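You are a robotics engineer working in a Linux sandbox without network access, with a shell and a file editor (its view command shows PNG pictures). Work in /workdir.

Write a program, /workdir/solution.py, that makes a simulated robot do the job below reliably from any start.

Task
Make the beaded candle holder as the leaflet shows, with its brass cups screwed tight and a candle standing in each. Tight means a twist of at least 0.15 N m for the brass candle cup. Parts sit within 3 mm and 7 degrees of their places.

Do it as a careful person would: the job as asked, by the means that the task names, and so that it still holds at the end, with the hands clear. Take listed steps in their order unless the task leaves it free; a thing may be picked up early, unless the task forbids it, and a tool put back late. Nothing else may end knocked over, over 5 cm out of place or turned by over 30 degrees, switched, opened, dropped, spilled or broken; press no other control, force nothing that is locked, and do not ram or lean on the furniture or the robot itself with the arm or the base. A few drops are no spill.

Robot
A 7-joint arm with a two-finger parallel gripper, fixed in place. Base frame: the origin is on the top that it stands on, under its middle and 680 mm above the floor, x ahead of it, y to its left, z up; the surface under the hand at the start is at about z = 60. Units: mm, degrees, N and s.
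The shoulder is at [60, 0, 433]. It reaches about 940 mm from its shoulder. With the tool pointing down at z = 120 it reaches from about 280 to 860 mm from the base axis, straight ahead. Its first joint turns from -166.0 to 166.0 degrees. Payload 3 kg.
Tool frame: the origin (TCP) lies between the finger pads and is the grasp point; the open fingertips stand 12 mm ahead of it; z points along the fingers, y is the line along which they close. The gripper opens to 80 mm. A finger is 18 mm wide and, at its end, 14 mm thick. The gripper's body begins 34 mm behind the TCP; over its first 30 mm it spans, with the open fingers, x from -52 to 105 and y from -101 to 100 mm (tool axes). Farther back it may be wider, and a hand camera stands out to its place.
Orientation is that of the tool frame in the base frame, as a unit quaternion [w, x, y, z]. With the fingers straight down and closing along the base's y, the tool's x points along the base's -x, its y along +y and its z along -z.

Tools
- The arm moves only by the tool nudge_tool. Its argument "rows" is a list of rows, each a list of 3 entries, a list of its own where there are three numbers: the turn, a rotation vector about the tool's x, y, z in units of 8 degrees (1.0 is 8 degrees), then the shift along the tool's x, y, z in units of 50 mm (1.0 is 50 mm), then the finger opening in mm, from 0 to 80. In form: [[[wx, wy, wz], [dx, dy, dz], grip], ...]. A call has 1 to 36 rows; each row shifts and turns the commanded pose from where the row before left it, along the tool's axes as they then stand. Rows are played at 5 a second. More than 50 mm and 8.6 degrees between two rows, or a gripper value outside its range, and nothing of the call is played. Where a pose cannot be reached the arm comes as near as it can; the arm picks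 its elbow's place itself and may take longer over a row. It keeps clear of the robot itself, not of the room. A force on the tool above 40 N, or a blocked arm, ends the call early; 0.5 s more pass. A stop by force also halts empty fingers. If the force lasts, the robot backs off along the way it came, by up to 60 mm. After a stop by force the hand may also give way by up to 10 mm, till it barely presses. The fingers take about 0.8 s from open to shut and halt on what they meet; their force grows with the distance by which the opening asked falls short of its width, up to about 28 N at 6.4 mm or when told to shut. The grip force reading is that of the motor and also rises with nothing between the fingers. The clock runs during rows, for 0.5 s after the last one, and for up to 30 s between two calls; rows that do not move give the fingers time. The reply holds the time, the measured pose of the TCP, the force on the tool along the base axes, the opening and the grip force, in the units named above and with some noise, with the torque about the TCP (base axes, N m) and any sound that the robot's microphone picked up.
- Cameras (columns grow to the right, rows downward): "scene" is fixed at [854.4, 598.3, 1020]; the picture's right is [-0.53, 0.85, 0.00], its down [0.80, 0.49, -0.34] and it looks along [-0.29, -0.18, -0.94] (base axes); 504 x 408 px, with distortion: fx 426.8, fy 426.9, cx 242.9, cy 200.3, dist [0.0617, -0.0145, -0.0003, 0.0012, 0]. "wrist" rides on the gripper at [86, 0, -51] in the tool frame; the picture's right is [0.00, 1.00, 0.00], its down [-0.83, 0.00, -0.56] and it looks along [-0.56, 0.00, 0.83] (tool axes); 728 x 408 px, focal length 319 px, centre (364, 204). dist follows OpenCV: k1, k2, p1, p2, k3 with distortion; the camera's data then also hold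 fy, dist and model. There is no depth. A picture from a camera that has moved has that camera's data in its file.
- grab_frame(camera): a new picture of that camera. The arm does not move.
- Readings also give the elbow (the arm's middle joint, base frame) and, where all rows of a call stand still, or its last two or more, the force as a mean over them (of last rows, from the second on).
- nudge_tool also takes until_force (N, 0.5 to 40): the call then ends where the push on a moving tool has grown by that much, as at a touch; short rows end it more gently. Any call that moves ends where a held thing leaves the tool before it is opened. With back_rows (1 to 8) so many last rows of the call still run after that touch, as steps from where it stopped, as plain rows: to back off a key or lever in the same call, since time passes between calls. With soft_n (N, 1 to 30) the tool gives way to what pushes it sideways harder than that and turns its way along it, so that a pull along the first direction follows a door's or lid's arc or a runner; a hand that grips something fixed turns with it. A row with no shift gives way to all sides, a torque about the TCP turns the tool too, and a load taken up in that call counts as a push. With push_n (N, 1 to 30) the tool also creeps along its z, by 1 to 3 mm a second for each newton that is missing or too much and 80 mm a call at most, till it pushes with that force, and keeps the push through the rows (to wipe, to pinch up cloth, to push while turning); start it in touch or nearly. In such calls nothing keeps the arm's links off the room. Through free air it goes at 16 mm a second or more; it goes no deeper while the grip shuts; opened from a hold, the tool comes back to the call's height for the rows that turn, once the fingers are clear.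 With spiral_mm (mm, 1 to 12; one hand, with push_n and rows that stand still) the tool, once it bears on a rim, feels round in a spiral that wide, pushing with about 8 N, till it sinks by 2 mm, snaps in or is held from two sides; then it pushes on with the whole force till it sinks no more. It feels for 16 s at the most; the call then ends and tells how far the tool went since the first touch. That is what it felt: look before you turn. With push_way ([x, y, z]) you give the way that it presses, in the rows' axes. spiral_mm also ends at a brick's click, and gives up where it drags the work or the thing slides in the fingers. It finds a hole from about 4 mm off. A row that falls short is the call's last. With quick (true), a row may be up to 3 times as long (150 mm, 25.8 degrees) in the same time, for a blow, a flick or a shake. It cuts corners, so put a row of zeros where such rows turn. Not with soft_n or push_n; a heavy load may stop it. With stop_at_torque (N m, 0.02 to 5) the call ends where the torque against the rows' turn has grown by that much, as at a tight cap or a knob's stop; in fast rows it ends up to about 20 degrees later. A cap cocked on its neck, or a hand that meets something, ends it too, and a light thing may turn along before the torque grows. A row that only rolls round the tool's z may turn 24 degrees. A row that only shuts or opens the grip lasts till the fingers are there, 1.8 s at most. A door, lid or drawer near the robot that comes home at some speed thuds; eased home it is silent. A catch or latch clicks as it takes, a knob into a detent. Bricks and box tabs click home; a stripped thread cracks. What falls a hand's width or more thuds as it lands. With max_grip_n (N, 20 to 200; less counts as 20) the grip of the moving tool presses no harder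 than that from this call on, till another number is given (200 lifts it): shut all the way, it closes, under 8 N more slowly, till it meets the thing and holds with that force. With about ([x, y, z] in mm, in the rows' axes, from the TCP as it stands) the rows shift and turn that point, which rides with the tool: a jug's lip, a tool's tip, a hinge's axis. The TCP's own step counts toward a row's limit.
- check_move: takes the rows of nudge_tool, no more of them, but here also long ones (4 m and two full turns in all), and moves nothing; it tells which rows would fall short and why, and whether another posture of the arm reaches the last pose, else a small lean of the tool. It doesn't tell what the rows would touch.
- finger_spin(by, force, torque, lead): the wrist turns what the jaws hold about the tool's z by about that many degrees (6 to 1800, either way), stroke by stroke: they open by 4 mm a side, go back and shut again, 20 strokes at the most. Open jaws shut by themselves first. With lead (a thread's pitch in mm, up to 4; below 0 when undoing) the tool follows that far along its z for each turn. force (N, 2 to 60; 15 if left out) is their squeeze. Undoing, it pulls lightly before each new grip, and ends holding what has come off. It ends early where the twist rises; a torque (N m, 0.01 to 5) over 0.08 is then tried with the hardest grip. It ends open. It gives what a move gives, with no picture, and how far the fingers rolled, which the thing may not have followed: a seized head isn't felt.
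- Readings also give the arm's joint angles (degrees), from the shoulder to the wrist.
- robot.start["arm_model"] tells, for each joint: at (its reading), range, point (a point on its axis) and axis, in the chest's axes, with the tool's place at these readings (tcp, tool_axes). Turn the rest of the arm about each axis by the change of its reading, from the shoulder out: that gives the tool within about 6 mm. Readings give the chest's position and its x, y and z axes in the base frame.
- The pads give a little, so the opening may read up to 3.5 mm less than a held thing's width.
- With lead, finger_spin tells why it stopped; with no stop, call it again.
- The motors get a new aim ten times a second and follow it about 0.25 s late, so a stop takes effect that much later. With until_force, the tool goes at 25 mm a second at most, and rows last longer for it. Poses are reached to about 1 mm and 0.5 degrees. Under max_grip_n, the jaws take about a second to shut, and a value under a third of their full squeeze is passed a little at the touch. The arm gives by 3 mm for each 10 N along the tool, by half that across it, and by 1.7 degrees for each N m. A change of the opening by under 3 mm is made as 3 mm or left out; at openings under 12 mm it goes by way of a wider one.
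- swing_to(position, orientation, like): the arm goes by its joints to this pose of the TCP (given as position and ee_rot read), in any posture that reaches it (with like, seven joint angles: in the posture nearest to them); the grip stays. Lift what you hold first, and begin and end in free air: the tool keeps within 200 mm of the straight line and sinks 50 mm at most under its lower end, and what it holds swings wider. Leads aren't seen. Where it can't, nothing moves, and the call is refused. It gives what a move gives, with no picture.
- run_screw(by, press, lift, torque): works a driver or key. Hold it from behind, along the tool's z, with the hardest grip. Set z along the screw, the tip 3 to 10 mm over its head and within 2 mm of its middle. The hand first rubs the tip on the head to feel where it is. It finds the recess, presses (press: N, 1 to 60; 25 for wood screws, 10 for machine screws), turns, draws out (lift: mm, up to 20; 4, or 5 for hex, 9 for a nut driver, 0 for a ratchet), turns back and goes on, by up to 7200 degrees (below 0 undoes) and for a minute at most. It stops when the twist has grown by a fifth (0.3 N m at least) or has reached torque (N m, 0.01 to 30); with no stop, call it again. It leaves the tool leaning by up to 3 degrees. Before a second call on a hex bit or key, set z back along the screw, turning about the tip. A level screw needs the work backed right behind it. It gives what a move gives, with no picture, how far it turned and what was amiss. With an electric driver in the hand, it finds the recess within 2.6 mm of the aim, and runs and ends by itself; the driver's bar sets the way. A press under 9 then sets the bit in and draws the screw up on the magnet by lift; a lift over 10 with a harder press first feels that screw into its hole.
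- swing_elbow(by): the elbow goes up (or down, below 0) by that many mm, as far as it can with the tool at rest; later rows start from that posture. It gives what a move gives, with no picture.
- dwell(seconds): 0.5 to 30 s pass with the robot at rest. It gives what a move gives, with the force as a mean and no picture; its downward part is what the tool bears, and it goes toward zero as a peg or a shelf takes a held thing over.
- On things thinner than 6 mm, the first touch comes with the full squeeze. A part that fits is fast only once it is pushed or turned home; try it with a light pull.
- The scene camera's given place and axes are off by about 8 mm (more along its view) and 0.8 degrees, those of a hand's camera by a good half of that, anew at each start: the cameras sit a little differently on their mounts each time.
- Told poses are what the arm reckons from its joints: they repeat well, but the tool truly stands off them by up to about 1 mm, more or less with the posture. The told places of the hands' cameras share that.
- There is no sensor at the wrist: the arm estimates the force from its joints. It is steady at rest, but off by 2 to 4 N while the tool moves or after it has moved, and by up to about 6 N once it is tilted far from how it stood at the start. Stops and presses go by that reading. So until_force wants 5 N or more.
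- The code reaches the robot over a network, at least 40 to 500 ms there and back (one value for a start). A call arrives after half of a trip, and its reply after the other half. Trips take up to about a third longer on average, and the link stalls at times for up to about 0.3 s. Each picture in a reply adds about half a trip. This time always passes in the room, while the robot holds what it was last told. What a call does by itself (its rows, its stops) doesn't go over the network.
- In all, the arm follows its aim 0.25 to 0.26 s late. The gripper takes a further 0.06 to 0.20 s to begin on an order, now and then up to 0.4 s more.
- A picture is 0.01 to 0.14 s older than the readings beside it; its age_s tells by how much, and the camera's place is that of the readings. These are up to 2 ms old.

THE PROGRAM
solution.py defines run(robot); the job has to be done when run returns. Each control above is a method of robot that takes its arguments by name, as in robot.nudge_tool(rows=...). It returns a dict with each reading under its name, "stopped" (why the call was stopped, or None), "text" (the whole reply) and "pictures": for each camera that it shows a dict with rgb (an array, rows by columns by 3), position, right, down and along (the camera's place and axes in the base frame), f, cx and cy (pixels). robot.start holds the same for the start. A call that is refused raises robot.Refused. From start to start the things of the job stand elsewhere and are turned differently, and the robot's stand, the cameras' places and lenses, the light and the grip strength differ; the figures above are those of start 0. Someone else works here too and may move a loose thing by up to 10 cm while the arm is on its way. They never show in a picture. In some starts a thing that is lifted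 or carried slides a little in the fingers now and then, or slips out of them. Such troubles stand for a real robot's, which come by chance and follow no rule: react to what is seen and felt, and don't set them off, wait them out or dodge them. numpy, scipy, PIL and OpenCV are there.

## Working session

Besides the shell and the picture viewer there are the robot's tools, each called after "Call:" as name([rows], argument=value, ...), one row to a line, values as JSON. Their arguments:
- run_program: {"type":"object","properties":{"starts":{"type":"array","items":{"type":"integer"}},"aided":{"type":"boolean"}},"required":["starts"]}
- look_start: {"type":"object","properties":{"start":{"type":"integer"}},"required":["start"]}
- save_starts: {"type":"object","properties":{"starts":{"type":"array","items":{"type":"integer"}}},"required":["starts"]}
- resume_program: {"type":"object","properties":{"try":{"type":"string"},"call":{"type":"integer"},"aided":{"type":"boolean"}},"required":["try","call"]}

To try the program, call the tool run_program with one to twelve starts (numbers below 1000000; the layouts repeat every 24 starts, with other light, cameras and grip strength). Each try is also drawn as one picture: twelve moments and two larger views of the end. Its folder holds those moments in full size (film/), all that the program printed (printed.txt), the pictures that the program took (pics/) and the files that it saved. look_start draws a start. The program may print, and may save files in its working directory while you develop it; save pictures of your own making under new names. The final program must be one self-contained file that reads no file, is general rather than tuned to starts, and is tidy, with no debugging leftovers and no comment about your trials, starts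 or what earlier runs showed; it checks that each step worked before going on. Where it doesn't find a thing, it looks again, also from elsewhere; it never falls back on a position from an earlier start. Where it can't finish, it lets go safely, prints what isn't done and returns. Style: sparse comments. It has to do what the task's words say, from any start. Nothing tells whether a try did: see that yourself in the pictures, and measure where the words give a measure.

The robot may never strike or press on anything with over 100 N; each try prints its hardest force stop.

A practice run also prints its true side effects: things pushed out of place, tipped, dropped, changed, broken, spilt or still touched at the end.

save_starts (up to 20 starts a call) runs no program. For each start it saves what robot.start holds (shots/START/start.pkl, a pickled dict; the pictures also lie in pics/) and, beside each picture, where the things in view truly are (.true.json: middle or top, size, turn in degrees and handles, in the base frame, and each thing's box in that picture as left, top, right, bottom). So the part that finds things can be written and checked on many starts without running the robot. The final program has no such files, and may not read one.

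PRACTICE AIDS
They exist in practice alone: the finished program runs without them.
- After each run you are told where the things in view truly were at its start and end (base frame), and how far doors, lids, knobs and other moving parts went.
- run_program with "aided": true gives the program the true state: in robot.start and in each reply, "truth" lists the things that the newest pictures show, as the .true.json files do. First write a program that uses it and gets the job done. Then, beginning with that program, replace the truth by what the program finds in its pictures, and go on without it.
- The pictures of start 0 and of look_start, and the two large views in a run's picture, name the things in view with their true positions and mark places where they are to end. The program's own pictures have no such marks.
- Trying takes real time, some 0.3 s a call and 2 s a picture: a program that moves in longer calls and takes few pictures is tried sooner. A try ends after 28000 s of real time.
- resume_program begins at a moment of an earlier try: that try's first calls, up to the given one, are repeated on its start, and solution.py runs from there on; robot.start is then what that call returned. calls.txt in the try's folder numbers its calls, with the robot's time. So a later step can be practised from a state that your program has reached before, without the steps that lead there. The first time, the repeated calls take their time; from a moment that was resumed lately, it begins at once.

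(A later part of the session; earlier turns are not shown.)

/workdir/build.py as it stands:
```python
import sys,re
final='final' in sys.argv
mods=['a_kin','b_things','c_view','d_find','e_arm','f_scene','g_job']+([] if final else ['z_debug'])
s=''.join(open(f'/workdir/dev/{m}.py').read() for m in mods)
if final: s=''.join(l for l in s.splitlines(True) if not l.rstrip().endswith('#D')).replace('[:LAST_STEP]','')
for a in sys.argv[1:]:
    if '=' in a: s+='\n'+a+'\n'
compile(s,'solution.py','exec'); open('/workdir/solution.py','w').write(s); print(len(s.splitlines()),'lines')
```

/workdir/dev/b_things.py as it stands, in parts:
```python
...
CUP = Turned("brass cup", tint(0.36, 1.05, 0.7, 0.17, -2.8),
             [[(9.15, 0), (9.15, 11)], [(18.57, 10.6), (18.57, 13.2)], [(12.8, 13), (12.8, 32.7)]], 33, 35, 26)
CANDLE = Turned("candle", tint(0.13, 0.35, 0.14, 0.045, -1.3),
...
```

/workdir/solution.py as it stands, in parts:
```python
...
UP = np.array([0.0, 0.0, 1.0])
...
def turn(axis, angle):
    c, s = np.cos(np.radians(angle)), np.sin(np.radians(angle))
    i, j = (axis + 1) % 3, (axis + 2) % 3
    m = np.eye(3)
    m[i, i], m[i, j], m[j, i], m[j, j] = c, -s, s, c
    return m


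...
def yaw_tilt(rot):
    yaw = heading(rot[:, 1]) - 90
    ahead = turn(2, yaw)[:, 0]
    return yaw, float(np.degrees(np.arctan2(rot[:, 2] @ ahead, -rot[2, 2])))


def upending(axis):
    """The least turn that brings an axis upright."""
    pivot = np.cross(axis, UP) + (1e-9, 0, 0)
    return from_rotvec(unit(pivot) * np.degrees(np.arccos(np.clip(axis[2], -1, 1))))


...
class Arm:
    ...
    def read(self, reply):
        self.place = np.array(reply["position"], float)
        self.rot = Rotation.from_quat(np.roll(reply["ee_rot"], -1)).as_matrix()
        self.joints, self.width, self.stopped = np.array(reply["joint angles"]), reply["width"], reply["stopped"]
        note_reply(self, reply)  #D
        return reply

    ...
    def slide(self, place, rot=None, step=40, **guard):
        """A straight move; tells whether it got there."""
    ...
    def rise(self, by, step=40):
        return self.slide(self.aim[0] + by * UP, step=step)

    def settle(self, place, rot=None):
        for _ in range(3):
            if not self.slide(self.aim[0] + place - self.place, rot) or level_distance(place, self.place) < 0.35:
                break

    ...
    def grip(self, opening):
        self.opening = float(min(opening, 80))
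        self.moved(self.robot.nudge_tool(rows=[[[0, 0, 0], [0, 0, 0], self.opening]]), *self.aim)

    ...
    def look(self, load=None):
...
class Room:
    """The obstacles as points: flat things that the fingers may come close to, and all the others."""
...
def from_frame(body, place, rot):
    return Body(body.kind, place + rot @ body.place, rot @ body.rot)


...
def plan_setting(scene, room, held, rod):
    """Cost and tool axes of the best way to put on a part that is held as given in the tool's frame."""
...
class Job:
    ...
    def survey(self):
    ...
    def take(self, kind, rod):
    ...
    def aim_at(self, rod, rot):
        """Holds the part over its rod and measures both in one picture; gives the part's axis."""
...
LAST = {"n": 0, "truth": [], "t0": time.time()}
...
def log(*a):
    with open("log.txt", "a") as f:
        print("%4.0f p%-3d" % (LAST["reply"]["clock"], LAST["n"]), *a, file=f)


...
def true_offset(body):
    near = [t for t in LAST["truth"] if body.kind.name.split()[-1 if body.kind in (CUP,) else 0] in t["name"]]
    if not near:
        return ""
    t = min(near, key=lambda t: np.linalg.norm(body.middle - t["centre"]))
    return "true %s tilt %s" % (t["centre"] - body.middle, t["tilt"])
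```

```bash
cd /workdir; python3 - <<'EOF'
p='dev/b_things.py'; s=open(p).read()
s=s.replace("[[(9.15, 0), (9.15, 11)], [(18.57, 10.6), (18.57, 13.2)], [(12.8, 13), (12.8, 32.7)]]","[[(8.73, 0), (8.73, 11.5)], [(17.25, 11.1), (18.65, 12.9)], [(13.06, 12), (13.06, 32.7)]]")
open(p,'w').write(s)
EOF
python3 build.py; cat >> solution.py <<'EOF'

def run(robot):
    job = Job(robot); arm = job.arm
    job.survey(); scene = job.scene
    for rod, way in ((0, (1, 0, 0)), (2, (0, 1, 0)), (1, (-1, 0, 0))):
        job.take(CUP, rod)
        cost, rot = plan_setting(scene, Room(scene), job.held, rod)
        for off in (6, 4.5, 3.5, 2.7, 2, 1.3, 0.6, 0):
            mouth = job.aim_at(rod, rot)
            rot = upending(arm.rot @ job.held.rot[:, 2]) @ arm.rot
            place = mouth + turn(2, yaw_tilt(rot)[0]) @ way * off - rot @ job.held.place
            arm.settle(place + 4 * UP, rot)
            arm.slide(arm.aim[0] - 12 * UP, step=2.5, until_force=10)
            sunk = place[2] - arm.place[2]
            log("EXP", rod, off, "sunk %.1f" % sunk, (arm.place - place)[:2], LAST["reply"]["contact_force"], LAST["reply"]["text"][:160].replace("\n", " "))
            if sunk > 2.0:
                break
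        part, job.held = from_frame(job.held, arm.place, arm.rot), None
        arm.grip(36); arm.rise(45, step=15); arm.look(); log("EXP after", true_offset(part))
        part.place = scene.rods[rod].place - 3 * UP; scene.stacks[rod].append(part)
EOF
```

```text
1424 lines
```

Call:
run_program(starts=[24,44], aided=true)

```text
start 24: the program crashed; ended at 143 s after 81 calls; force stops 0; side effects: candle cup is still touched; picture: runs/024_start24/film.png
truly, at the start (base frame, mm): teal drum bead middle [705.0, 233.0, 80.0], turned 138.0 degrees; pink saucer bead middle [855.0, 291.0, 76.0], turned 138.0 degrees; wooden ball bead middle [753.0, 286.0, 83.0], turned 138.0 degrees; yellow faceted bead middle [710.0, 131.0, 79.0], turned 138.0 degrees; green saucer bead middle [395.0, 441.0, 76.0], turned 150.0 degrees; wooden ball bead middle [758.0, 184.0, 83.0], turned 138.0 degrees; teal drum bead middle [807.0, 237.0, 80.0], turned 138.0 degrees; pink saucer bead middle [802.0, 339.0, 76.0], turned 138.0 degrees; beeswax candle middle [442.0, 664.0, 111.0], turned 150.0 degrees; beeswax candle middle [406.0, 602.0, 111.0], turned 150.0 degrees; beeswax candle middle [369.0, 540.0, 111.0], turned 150.0 degrees; brass candle cup middle [504.0, 628.0, 85.0], turned 60.0 degrees; brass candle cup middle [468.0, 566.0, 85.0], turned 60.0 degrees; brass candle cup middle [432.0, 504.0, 85.0], turned 60.0 degrees; candle holder leaflet middle [398.0, 163.0, 193.0], turned 135.0 degrees; purple drum bead middle [656.0, 179.0, 80.0], turned 138.0 degrees
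truly, at the end (base frame, mm): teal drum bead middle [705.0, 233.0, 80.0], turned 138.0 degrees; pink saucer bead middle [855.0, 291.0, 76.0], turned 138.0 degrees; wooden ball bead middle [753.0, 286.0, 83.0], turned 138.0 degrees; yellow faceted bead middle [710.0, 131.0, 79.0], turned 138.0 degrees; green saucer bead middle [395.0, 441.0, 76.0], turned 150.0 degrees; wooden ball bead middle [758.0, 184.0, 83.0], turned 138.0 degrees; teal drum bead middle [807.0, 237.0, 80.0], turned 138.0 degrees; pink saucer bead middle [802.0, 339.0, 76.0], turned 138.0 degrees; beeswax candle middle [442.0, 664.0, 111.0], turned 150.0 degrees; beeswax candle middle [406.0, 602.0, 111.0], turned 150.0 degrees; beeswax candle middle [369.0, 540.0, 111.0], turned 150.0 degrees; brass candle cup middle [638.0, 309.0, 159.0], turned -130.0 degrees; brass candle cup middle [468.0, 566.0, 85.0], turned 60.0 degrees; brass candle cup middle [432.0, 504.0, 85.0], turned 60.0 degrees; terrazzo candle base middle [584.0, 365.0, 124.0], turned 134.0 degrees; purple drum bead middle [656.0, 179.0, 80.0], turned 138.0 degrees
Traceback (most recent call last):
  File "solution.py", line 1433, in run
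    mouth = job.aim_at(rod, rot)
  File "solution.py", line 1244, in aim_at
    raise Lost("the base is not in its place", scene.base.place)
<run_path>.Lost: the base is not in its place

start 44: the program ran to its end; ended at 301 s after 252 calls; force stops 0; side effects: none; picture: runs/024_start44/film.png
truly, at the start (base frame, mm): teal drum bead middle [396.0, 230.0, 20.0], turned 0.0 degrees; pink saucer bead middle [324.0, 85.0, 16.0], turned 0.0 degrees; wooden ball bead middle [396.0, 158.0, 23.0], turned 0.0 degrees; yellow faceted bead middle [323.0, 301.0, 19.0], turned 0.0 degrees; green saucer bead middle [795.0, 198.0, 16.0], turned -8.0 degrees; wooden ball bead middle [324.0, 229.0, 23.0], turned 0.0 degrees; teal drum bead middle [324.0, 157.0, 20.0], turned 0.0 degrees; pink saucer bead middle [396.0, 86.0, 16.0], turned 0.0 degrees; beeswax candle middle [837.0, -25.0, 51.0], turned -8.0 degrees; beeswax candle middle [847.0, 46.0, 51.0], turned -8.0 degrees; beeswax candle middle [857.0, 117.0, 51.0], turned -8.0 degrees; brass candle cup middle [766.0, -16.0, 25.0], turned -98.0 degrees; brass candle cup middle [776.0, 56.0, 25.0], turned -98.0 degrees; brass candle cup middle [785.0, 127.0, 25.0], turned -98.0 degrees; blank type spacer middle [203.0, 90.0, 14.0], turned 0.0 degrees
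truly, at the end (base frame, mm): pink saucer bead middle [324.0, 85.0, 16.0], turned 0.0 degrees; wooden ball bead middle [396.0, 158.0, 23.0], turned 0.0 degrees; green saucer bead middle [795.0, 198.0, 16.0], turned -8.0 degrees; teal drum bead middle [324.0, 157.0, 20.0], turned 0.0 degrees; pink saucer bead middle [396.0, 86.0, 16.0], turned 0.0 degrees; beeswax candle middle [837.0, -25.0, 51.0], turned -8.0 degrees; beeswax candle middle [847.0, 46.0, 51.0], turned -8.0 degrees; beeswax candle middle [857.0, 117.0, 51.0], turned -8.0 degrees; brass candle cup middle [676.0, 175.0, 84.0], turned 7.0 degrees; brass candle cup middle [599.0, 177.0, 142.0], turned -57.0 degrees; brass candle cup middle [521.0, 178.0, 84.0], turned -94.0 degrees; terrazzo candle base middle [599.0, 177.0, 64.0], turned -1.0 degrees; candle holder leaflet middle [595.0, 455.0, 133.0], turned 0.0 degrees; bead board middle [360.0, 194.0, 7.0], turned 0.0 degrees; candle board middle [816.0, 87.0, 12.0], turned -8.0 degrees; orange faceted bead middle [867.0, 189.0, 19.0], turned -8.0 degrees
```

```bash
cd /workdir; for d in runs/024_start*; do echo == $d; grep -E "EXP|aim" $d/log.txt | sed 's/stopped in row//; s/drift[^t]*//' | cut -c1-175; done
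```

```text
== runs/024_start24
  98 p13   aim base [-0.2  0.5  0.2] part [ 1.6  0.1 -1.4] [-0.  -0.3 -0. ] shows [9.9 9.5] w 26.4 true [ 1.2 -0.3 -0.8] tilt 0
 104 p13  EXP 0 6 sunk -0.4 [0.5 0.2] [-0.4, -0.1, -0.2] clock: 103.7 position: [646.2, 311.4, 163.7] ee_rot: [-0.001, -0.132, 0.991, 0.002] contact_force: [-0.4, -0.1, -0.2] 
 107 p14   aim base [0.2 0.  0.3] part [ 0.8  0.  -0.2] [-0.1  4.3  0. ] shows [9.9 9.8] w 26.4 true [ 1.6 -0.1 -0.8] tilt 4
 114 p14  EXP 0 4.5 sunk -0.1 [ 0.3 -0.4] [0.2, -0.4, 0.4] clock: 113.6 position: [644.4, 310.3, 163.5] ee_rot: [0.032, -0.132, 0.991, 0.005] contact_force: [0.2, -0.4, 0.4] t
 117 p15   aim base [ 0.  -0.3  0.3] part [ 0.7  0.  -0.3] [-0.1  4.   0. ] shows [9.8 9.4] w 26.4 true [ 1.7 -0.3 -1. ] tilt 4
 121 p15  EXP 0 3.5 sunk -0.4 [0.5 0. ] [0.3, -0.7, -0.9] clock: 121.2 position: [643.2, 310.1, 163.6] ee_rot: [0.071, -0.132, 0.989, 0.011] contact_force: [0.3, -0.7, -0.9] t
 125 p16   aim base [ 0.1 -0.   0.3] part [ 0.5  0.1 -0.3] [-0.1  4.1  0. ] shows [10.   9.4] w 26.4 true [ 1.1  0.6 -0.5] tilt 4
 131 p16  EXP 0 2.7 sunk 0.3 [0.  0.3] [-0.4, 0.1, -1.4] clock: 131.1 position: [641.5, 309.9, 162.8] ee_rot: [0.104, -0.131, 0.986, 0.011] contact_force: [-0.4, 0.1, -1.4] to
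 135 p17   aim base [-0.   0.3  0.4] part [ 0.7  0.  -0.3] [-0.2  3.9  0.1] shows [9.9 8.9] w 26.4 true [ 1.4 -0.1 -0.9] tilt 3
 139 p17  EXP 0 2 sunk 0.9 [ 0.2 -0.1] [-1.3, -0.9, -2.1] clock: 138.9 position: [640.5, 309.5, 162.1] ee_rot: [0.14, -0.131, 0.981, 0.018] contact_force: [-1.3, -0.9, -2.1] t
 143 p18   aim base [1.  0.5 0.5] part [ 1.8 -0.1 -0.4] [ 0.  3. -0.] shows [3.9 9.2] w 25.7 true [ 1.4  0.3 -0.7] tilt 4
== runs/024_start44
  82 p13   aim base [0.8 0.1 0.2] part [ 0.7  0.1 -1.4] [ 0.1 -0.3  0. ] shows [9.6 9.5] w 26.3 true [ 0.2 -1.1 -1.9] tilt 1
  86 p13  EXP 0 6 sunk -0.2 [-0.3  0.1] [1.3, -0.2, -0.8] clock: 86.2 position: [520.5, 174.0, 104.3] ee_rot: [-0.003, 0.501, 0.865, 0.002] contact_force: [1.3, -0.2, -0.8] to
  89 p14   aim base [-0.3 -0.2  0. ] part [ 0.7 -0.2 -0.3] [ 0.3  4.2 -0. ] shows [ 9.8 10. ] w 25.9 true [ 0.7 -0.5 -1.3] tilt 5
  92 p14  EXP 0 4.5 sunk -0.1 [ 0.5 -0.2] [1.6, 0.3, -1.4] clock: 92.2 position: [520.0, 175.3, 103.9] ee_rot: [0.029, 0.501, 0.865, -0.014] contact_force: [1.6, 0.3, -1.4] to
  95 p15   aim base [ 0.  -0.   0.3] part [ 0.2  0.1 -0.2] [ 0.1  3.3 -0. ] shows [ 9.9 10. ] w 25.5 true [ 0.1 -0.8 -1.6] tilt 3
 100 p15  EXP 0 3.5 sunk -0.0 [-0.6  0.4] [0.8, -0.6, -0.2] clock: 99.9 position: [518.0, 177.5, 103.9] ee_rot: [0.056, 0.501, 0.863, -0.029] contact_force: [0.8, -0.6, -0.2] 
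 103 p16   aim base [-0.1 -0.2  0.3] part [ 0.   0.  -0.1] [ 0.1  0.5 -0. ] shows [9.7 9.8] w 25.5 true [ 0.7 -0.3 -1. ] tilt 1
 108 p16  EXP 0 2.7 sunk -0.2 [0.8 0.5] [-0.9, -0.4, -3.1] clock: 107.5 position: [518.9, 178.2, 104.0] ee_rot: [0.063, 0.501, 0.862, -0.028] contact_force: [-0.9, -0.4, -3.1]
 110 p17   aim base [0.2 0.2 0.4] part [ 0.   0.  -0.1] [0.1 0.2 0. ] shows [9.6 9.9] w 25.5 true [ 0.8 -0.7 -0.5] tilt 1
 115 p17  EXP 0 2 sunk -0.1 [0.9 0.1] [0.1, -0.2, -1.2] clock: 115.2 position: [518.8, 178.6, 103.9] ee_rot: [0.061, 0.502, 0.862, -0.032] contact_force: [0.1, -0.2, -1.2] tor
 118 p18   aim base [-0.1  0.2  0.4] part [ 0.  0. -0.] [0.1 0.1 0. ] shows [9.6 9.9] w 25.5 true [ 0.7 -1.2 -0.5] tilt 0
 121 p18  EXP 0 1.3 sunk 1.5 [-0.4 -0.2] [-2.3, 0.2, 0.1] clock: 121.1 position: [517.0, 179.1, 102.2] ee_rot: [0.062, 0.502, 0.862, -0.03] contact_force: [-2.3, 0.2, 0.1] tor
 124 p19   aim base [-5.9  1.3  0.3] part [ 3.5 -0.1  0.6] [ 0.2  3.9 -0. ] shows [9.7 9.3] w 25.5 true [-0.  -0.5 -1.1] tilt 5
 129 p19  EXP 0 0.6 sunk 1.7 [-0.5  0.3] [-1.7, 2.0, -3.6] clock: 128.8 position: [511.8, 182.6, 103.2] ee_rot: [0.092, 0.493, 0.864, -0.047] contact_force: [-1.7, 2.0, -3.6] 
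 132 p20   aim base [-4.3  1.9  0.2] part [1.6 0.1 0.3] [ 0.1  3.1 -0. ] shows [9.5 9.6] w 25.5 true [ 0.5 -1.1 -0.3] tilt 4
 137 p20  EXP 0 0 sunk 1.4 [0.1 1.2] [-3.1, 2.4, -0.9] clock: 136.6 position: [508.1, 186.5, 104.2] ee_rot: [0.118, 0.495, 0.859, -0.059] contact_force: [-3.1, 2.4, -0.9] torq
 140 p21  EXP after true [ 0.5 -0.1 -1.5] tilt 0
 160 p23   aim base [0.4 0.7 0.1] part [ 0.5  0.1 -0.4] [ 0.1 -0.  -0. ] shows [9.9 9.5] w 25.9 true [-0.8  1.1 -0.8] tilt 1
 165 p23  EXP 2 6 sunk 0.4 [ 1.4 -0.5] [0.5, 1.6, -0.4] clock: 165.1 position: [661.8, 174.0, 104.3] ee_rot: [0.001, 0.966, -0.257, 0.001] contact_force: [0.5, 1.6, -0.4] torq
 168 p24   aim base [-0.1 -0.1  0.1] part [-0.5  0.1 -0.6] [-0.  -1.5  0. ] shows [9.9 9.5] w 25.5 true [-0.6  0.7 -0.2] tilt 2
 173 p24  EXP 2 4.5 sunk -0.2 [0.8 0. ] [-0.1, 0.0, -0.3] clock: 173.0 position: [662.0, 175.8, 104.2] ee_rot: [0.003, 0.966, -0.257, 0.015] contact_force: [-0.1, 0.0, -0.3] t
 176 p25   aim base [-0.2  0.4  0. ] part [-0.1 -0.  -0.1] [-0.  -0.4 -0. ] shows [10.   9.2] w 25.5 true [-0.7  0.3 -0.1] tilt 1
 181 p25  EXP 2 3.5 sunk -0.3 [ 0.2 -0.1] [-0.9, 0.0, 1.0] clock: 180.7 position: [661.7, 176.9, 104.2] ee_rot: [0.006, 0.966, -0.257, 0.017] contact_force: [-0.9, 0.0, 1.0] t
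 184 p26   aim base [-0.1 -0.1  0.1] part [-0.1  0.  -0.1] [-0.  -0.2 -0. ] shows [9.9 9.4] w 25.5 true [ 0.1  0.6 -0.7] tilt 0
 189 p26  EXP 2 2.7 sunk -0.1 [-0.1 -0.7] [-0.6, 1.4, -0.1] clock: 188.7 position: [661.6, 176.9, 104.0] ee_rot: [0.006, 0.966, -0.257, 0.017] contact_force: [-0.6, 1.4, -0.1]
 192 p27   aim base [ 0.4 -0.2  0. ] part [-0.  -0.  -0.1] [-0.  -0.1 -0. ] shows [9.9 9.6] w 25.5 true [-0.8  1.3 -0.6] tilt 0
 196 p27  EXP 2 2 sunk 1.7 [-0.2  0.2] [-0.7, -1.8, -2.7] clock: 196.4 position: [662.3, 178.2, 102.1] ee_rot: [0.007, 0.966, -0.257, 0.021] contact_force: [-0.7, -1.8, -2.7] 
 199 p28   aim base [ 5.1 -3.9  0.1] part [1.7 0.  0.9] [ 0.   3.3 -0. ] shows [9.8 9.7] w 25.5 true [-0.1  1.1 -0.2] tilt 4
 203 p28  EXP 2 1.3 sunk 1.8 [ 0.3 -1.1] [1.2, -1.7, -1.0] clock: 202.6 position: [667.7, 175.2, 102.9] ee_rot: [-0.005, 0.966, -0.258, -0.008] contact_force: [1.2, -1.7, -1.0
 206 p29   aim base [ 4.1 -2.1  0.1] part [0.7 0.  0.7] [ 0.1  3.4 -0. ] shows [10.   9.6] w 25.5 true [-0.3  1.3 -0.3] tilt 4
 210 p29  EXP 2 0.6 sunk 1.8 [ 0.8 -0.8] [0.0, 0.6, 0.1] clock: 210.3 position: [673.0, 174.1, 103.7] ee_rot: [-0.006, 0.966, -0.256, -0.038] contact_force: [0.0, 0.6, 0.1] to
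 213 p30   aim base [ 5.6 -2.1  0.1] part [ 1.  -0.1  0.6] [ 0.2  4.5 -0. ] shows [9.8 9.3] w 25.5 true [ 0.2  1.1 -0.3] tilt 5
 218 p30  EXP 2 0 sunk 2.6 [ 0.3 -0.1] [-0.6, 0.5, -2.1] clock: 218.2 position: [679.0, 173.4, 103.7] ee_rot: [-0.014, 0.964, -0.254, -0.073] contact_force: [-0.6, 0.5, -2.1] 
 222 p31  EXP after true [ 0.2  0.9 -0.2] tilt 0
 239 p33   aim base [ 0.5  0.4 -0.2] part [ 1.   0.1 -1.3] [-0.  -0.1  0. ] shows [10.   9.3] w 26.6 true [ 1.7  0.9 -1.1] tilt 0
 244 p33  EXP 1 6 sunk -1.5 [-0.2  0. ] [1.3, 0.4, -0.5] clock: 243.7 position: [596.2, 174.6, 162.9] ee_rot: [-0.002, -0.131, 0.991, 0.0] contact_force: [1.3, 0.4, -0.5] torq
 247 p34   aim base [ 0.   0.2 -0. ] part [ 0.3  0.  -0.2] [0.1 1.3 0. ] shows [10.  9.] w 26.6 true [ 1.3  0.2 -2.1] tilt 1
 251 p34  EXP 1 4.5 sunk 0.2 [1.  0.7] [0.5, 1.5, -1.5] clock: 250.7 position: [598.9, 175.7, 161.1] ee_rot: [0.011, -0.131, 0.991, 0.001] contact_force: [0.5, 1.5, -1.5] torq
 254 p35   aim base [ 0.1  0.3 -0.1] part [-1.2  0.   1. ] [0.1 0.6 0. ] shows [10.   8.8] w 25.5 true [ 1.7  0.6 -2.1] tilt 0
 258 p35  EXP 1 3.5 sunk 0.4 [1.  0.3] [3.0, 1.2, -1.9] clock: 257.9 position: [598.6, 175.5, 161.8] ee_rot: [0.015, -0.131, 0.991, 0.004] contact_force: [3.0, 1.2, -1.9] torq
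 261 p36   aim base [-1.  -0.9 -0.3] part [-0.2 -0.1  0.6] [-0.1  0.   0. ] shows [10.   8.4] w 25.5 true [ 2.1  0.5 -1.3] tilt 0
 265 p36  EXP 1 2.7 sunk 0.8 [0.6 0.2] [1.2, 0.3, 1.8] clock: 265.4 position: [597.7, 174.8, 161.8] ee_rot: [0.011, -0.131, 0.991, 0.001] contact_force: [1.2, 0.3, 1.8] torque
 268 p37   aim base [-1.3  0.2 -0.1] part [-0.4  0.1  0.2] [ 0.1 -0.1 -0. ] shows [10.   9.6] w 25.5 true [ 1.5  0.  -1.9] tilt 1
 273 p37  EXP 1 2 sunk 1.1 [0.3 0.1] [2.5, -0.3, -3.5] clock: 273.2 position: [596.5, 174.9, 161.9] ee_rot: [0.017, -0.131, 0.991, 0.001] contact_force: [2.5, -0.3, -3.5] torq
 276 p38   aim base [-0.9  0.2 -0.2] part [ 0.4 -0.   0.1] [-0.2  0.   0. ] shows [10.   8.8] w 25.5 true [ 1.8  0.4 -1. ] tilt 1
 281 p38  EXP 1 1.3 sunk 1.3 [-0.6 -0.3] [0.0, -0.9, -0.4] clock: 281.1 position: [595.8, 175.1, 161.8] ee_rot: [0.013, -0.131, 0.991, 0.001] contact_force: [0.0, -0.9, -0.4] 
 284 p39   aim base [-0.2  0.4 -0.2] part [-0.1  0.1 -0.1] [ 0.1  0.3 -0. ] shows [10.   9.6] w 25.5 true [ 2.2 -0.  -1.9] tilt 0
 289 p39  EXP 1 0.6 sunk 0.5 [-0.9 -0.3] [0.1, -0.1, -0.6] clock: 289.0 position: [595.7, 175.5, 162.4] ee_rot: [0.013, -0.131, 0.991, 0.001] contact_force: [0.1, -0.1, -0.6] 
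 292 p40   aim base [ 1.1  0.4 -0.1] part [ 0.6 -0.   0.5] [ 0.  -0.2 -0. ] shows [10.   8.9] w 25.5 true [ 2.1  0.8 -1.6] tilt 1
 297 p40  EXP 1 0 sunk -0.8 [ 0.2 -0.2] [0.3, 0.3, 0.7] clock: 296.8 position: [599.1, 176.4, 164.4] ee_rot: [0.015, -0.131, 0.991, 0.007] contact_force: [0.3, 0.3, 0.7] torqu
 300 p41  EXP after true [ 0.1  0.3 -3.4] tilt 0
```

```bash
cd /workdir; grep -v "VIA" runs/023_start25/log.txt | awk '/teal bead 2/{n=1} n' | head -32 | cut -c1-200; grep -h POSTURE runs/023_*/log.txt runs/024_*/log.txt | cut -c15-140 | sort -u | head -20
```

```text
  81 p14  teal bead 2
  81 p14   choose cost 3.6
  92 p14    travel [250.8 135.   78.9] yaw -160 tilt 5 height 78 [ 53.9  27.1  -0.2 158.1 108.5   3.  105. ]
  94 p15   pre [ 1.2 -0.5  0. ] shows 0.96 true [ 0.   0.5 -0.9] tilt 0 drift [0. 0. 0.]
  99 p15   grip 29.2 [ 0.1 -0.   0. ]
 115 p15    travel [623.3 229.7 101. ] yaw -150 tilt 5 height 115 [  22.7   43.2   -0.4  107.    -0.7   34.9 -187. ]
 117 p16   aim base [ 0.1 -0.4  0.1] part [ 0.3  0.2 -0.3] [ 0.  -0.2  0. ] shows [9.8 7.2] w 29.2 drift [-0.1 -0.1  0.1] true [-0.6  0.6 -1.4] tilt 0
 123 p16   put (0, 0) sunk 41.6 of 42.0 [-0.2  0. ] [-0.1 -0.1]  F [-0.6, 2.9, 1.3]
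 126 p17   seen 0.97 [-0.   0.   0.2] true [-1.4 -0.9 -1.1] tilt 0
 126 p17  wooden bead 1
 126 p17   choose cost 0.1
 133 p17    travel [322.9 126.2  81.9] yaw 30 tilt -20 height 171 [ 25.5  23.2  -0.1 157.3  -4.5  19.6   0. ]
 136 p18   pre [0.6 0.3 0. ] shows 0.99 true [-0.5 -0.5 -0.9] tilt 0 drift [0. 0. 0.]
 140 p18   grip 31.5 [-0.3  0.3  0. ]
 147 p18    travel [545.5 229.9 175.7] yaw -150 tilt -20 height 175 [  19.7   23.9    5.1  140.9   -0.    -4.5 -186. ]
 148 p19   aim base [-0.5  0.1  0.1] part [ 0.5  0.2 -0.2] [-0.  0.  0.] shows [10.   9.9] w 31.5 drift [-0.2 -0.1 -0.2] true [ 0.   0.2 -1.2] tilt 0
 155 p19   put (0, 0) sunk 47.2 of 48.0 [-0.3 -0.5] [ 0.6 -0.4]  F [-2.4, 2.2, 0.0]
 158 p20   seen 1.00 [ 0.3 -0.3 -1.5] true [0.6 0.6 0.7] tilt 0
 158 p20  pink bead 0
 158 p20   choose cost 2.6
 163 p20    travel [313.7  54.6  80.6] yaw -170 tilt 25 height 80 [  11.9   22.9    0.2  159.2    2.1   22.9 -180. ]
 165 p21   pre [ 1.7 -0.2  0. ] shows 0.99 true [-0.4  0.6 -0.9] tilt 0 drift [ 0.   0.  -0.1]
 169 p21   grip 39.3 [ 0.  -0.1  0.2]
 171 p21     REFUSED [   8.9   14.6    2.4  161.4   -0.1   29.1 -178.7] [ 50.8  41.8  -2.1 119.6 119.1 -26.8 -43.7]
 172 p21     REFUSED [   8.4    4.1    3.3  163.3    0.9   37.6 -179.1] [ 51.9  32.3  -1.9 128.2 120.8 -27.8 -44.7]
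 173 p21     REFUSED [   8.4   -5.9    3.4  164.     1.4   47.  -179.6] [ 60.8  18.2  -6.  145.  120.9 -27.2 -39.3]
 181 p21     REFUSED [ 27.2 -16.7   2.1 136.5   0.6  60.4  58.8] [ 51.1  42.2  -2.4 119.5 118.9 -26.5 -43.3]
 181 p21     REFUSED [ 27.2 -16.7   2.1 136.5   0.6  60.4  58.8] [ 52.   32.9  -2.1 127.8 120.6 -27.7 -44.4]
 181 p21     REFUSED [ 27.2 -16.7   2.1 136.5   0.6  60.4  58.8] [ 60.8  19.   -6.1 144.4 120.7 -27.  -39.1]
 188 p21     REFUSED [  29.8  -16.8   -0.3  136.7   -0.2   60.1 -160.3] [ 51.1  42.2  -2.4 119.5 118.9 -26.5 -43.3]
 188 p21     REFUSED [  29.8  -16.8   -0.3  136.7   -0.2   60.1 -160.3] [ 52.   32.9  -2.1 127.8 120.6 -27.7 -44.4]
 188 p21     REFUSED [  29.8  -16.8   -0.3  136.7   -0.2   60.1 -160.3] [ 60.8  19.   -6.1 144.4 120.7 -27.  -39.1]
OSTURE [-10.1, 10.8, 3.2, 161.2, -4.7, 8.0, -152.3] [  -5.3   10.7   -0.3  161.2    0.3    8.1 -155.9]
OSTURE [-9.0, -11.9, -5.5, 145.3, -3.3, 12.6, -177.5] [ -14.2  -11.9    0.   145.3    0.    12.6 -180. ]
OSTURE [19.6, -7.7, 1.8, 126.1, 20.0, 78.6, 44.3] [ 25.5  -7.7  -3.9 126.1  19.3  78.3  45. ]
OSTURE [23.2, 5.7, 6.0, 146.2, -2.4, 13.0, -178.2] [  30.1    5.7   -0.6  146.1    0.1   13.2 -180. ]
OSTURE [23.5, 5.7, 5.8, 146.2, -1.7, 13.1, -178.7] [  30.1    5.7   -0.6  146.2    0.1   13.2 -180. ]
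OSTURE [23.6, 5.7, 5.6, 146.2, -1.7, 13.1, -178.5] [  30.1    5.7   -0.6  146.2    0.1   13.2 -180. ]
OSTURE [23.9, 5.6, 5.2, 146.2, -2.7, 13.1, -177.7] [  30.1    5.7   -0.6  146.2    0.1   13.2 -180. ]
OSTURE [24.2, 5.7, 5.0, 146.2, -1.7, 13.1, -178.6] [  30.1    5.7   -0.6  146.1    0.1   13.2 -180. ]
OSTURE [25.2, 5.7, -2.8, 138.1, 18.8, 45.1, 46.5] [ 18.5   5.8   3.9 138.   18.   45.1  47. ]
OSTURE [26.4, 3.2, 3.8, 141.4, 18.8, 44.3, 46.1] [ 34.8   3.3  -4.5 141.3  19.2  44.5  46. ]
OSTURE [26.4, 3.5, 3.8, 141.1, 18.4, 44.6, 46.5] [ 34.8   3.3  -4.5 141.3  19.2  44.5  46. ]
OSTURE [26.6, 3.3, 3.7, 141.3, 18.4, 44.4, 46.3] [ 34.8   3.3  -4.5 141.3  19.2  44.5  46. ]
OSTURE [28.1, 3.4, 2.2, 141.3, 18.7, 44.4, 46.2] [ 34.8   3.3  -4.5 141.3  19.2  44.5  46. ]
OSTURE [29.3, 3.4, 1.0, 141.2, 18.5, 44.6, 46.3] [ 34.8   3.3  -4.5 141.3  19.2  44.5  46. ]
OSTURE [30.5, 3.5, -2.1, 141.2, -18.6, 44.2, -46.6] [ 22.9   3.5   5.7 141.1 -19.3  44.5 -46. ]
OSTURE [30.6, 5.8, -9.8, 138.1, -17.0, 44.8, -47.7] [ 24.6   5.8  -3.7 138.  -18.   45.1 -47. ]
OSTURE [32.2, 18.6, 1.6, 133.8, -5.4, -2.4, -175.8] [  34.4   18.7    0.3  133.6   -0.2   -2.3 -180. ]
OSTURE [34.0, 3.7, -5.5, 140.9, -18.2, 44.4, -47.2] [ 22.8   3.5   5.7 141.  -19.3  44.5 -46. ]
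OSTURE [35.6, 22.2, -4.1, 144.4, -8.1, -6.4, -169.5] [  36.5   22.2   -3.2  144.6    0.8   -6.6 -177. ]
OSTURE [35.8, 22.1, -3.8, 144.6, -6.0, -6.8, -171.6] [  35.9   22.1   -2.7  144.6    0.6   -6.6 -177. ]
```

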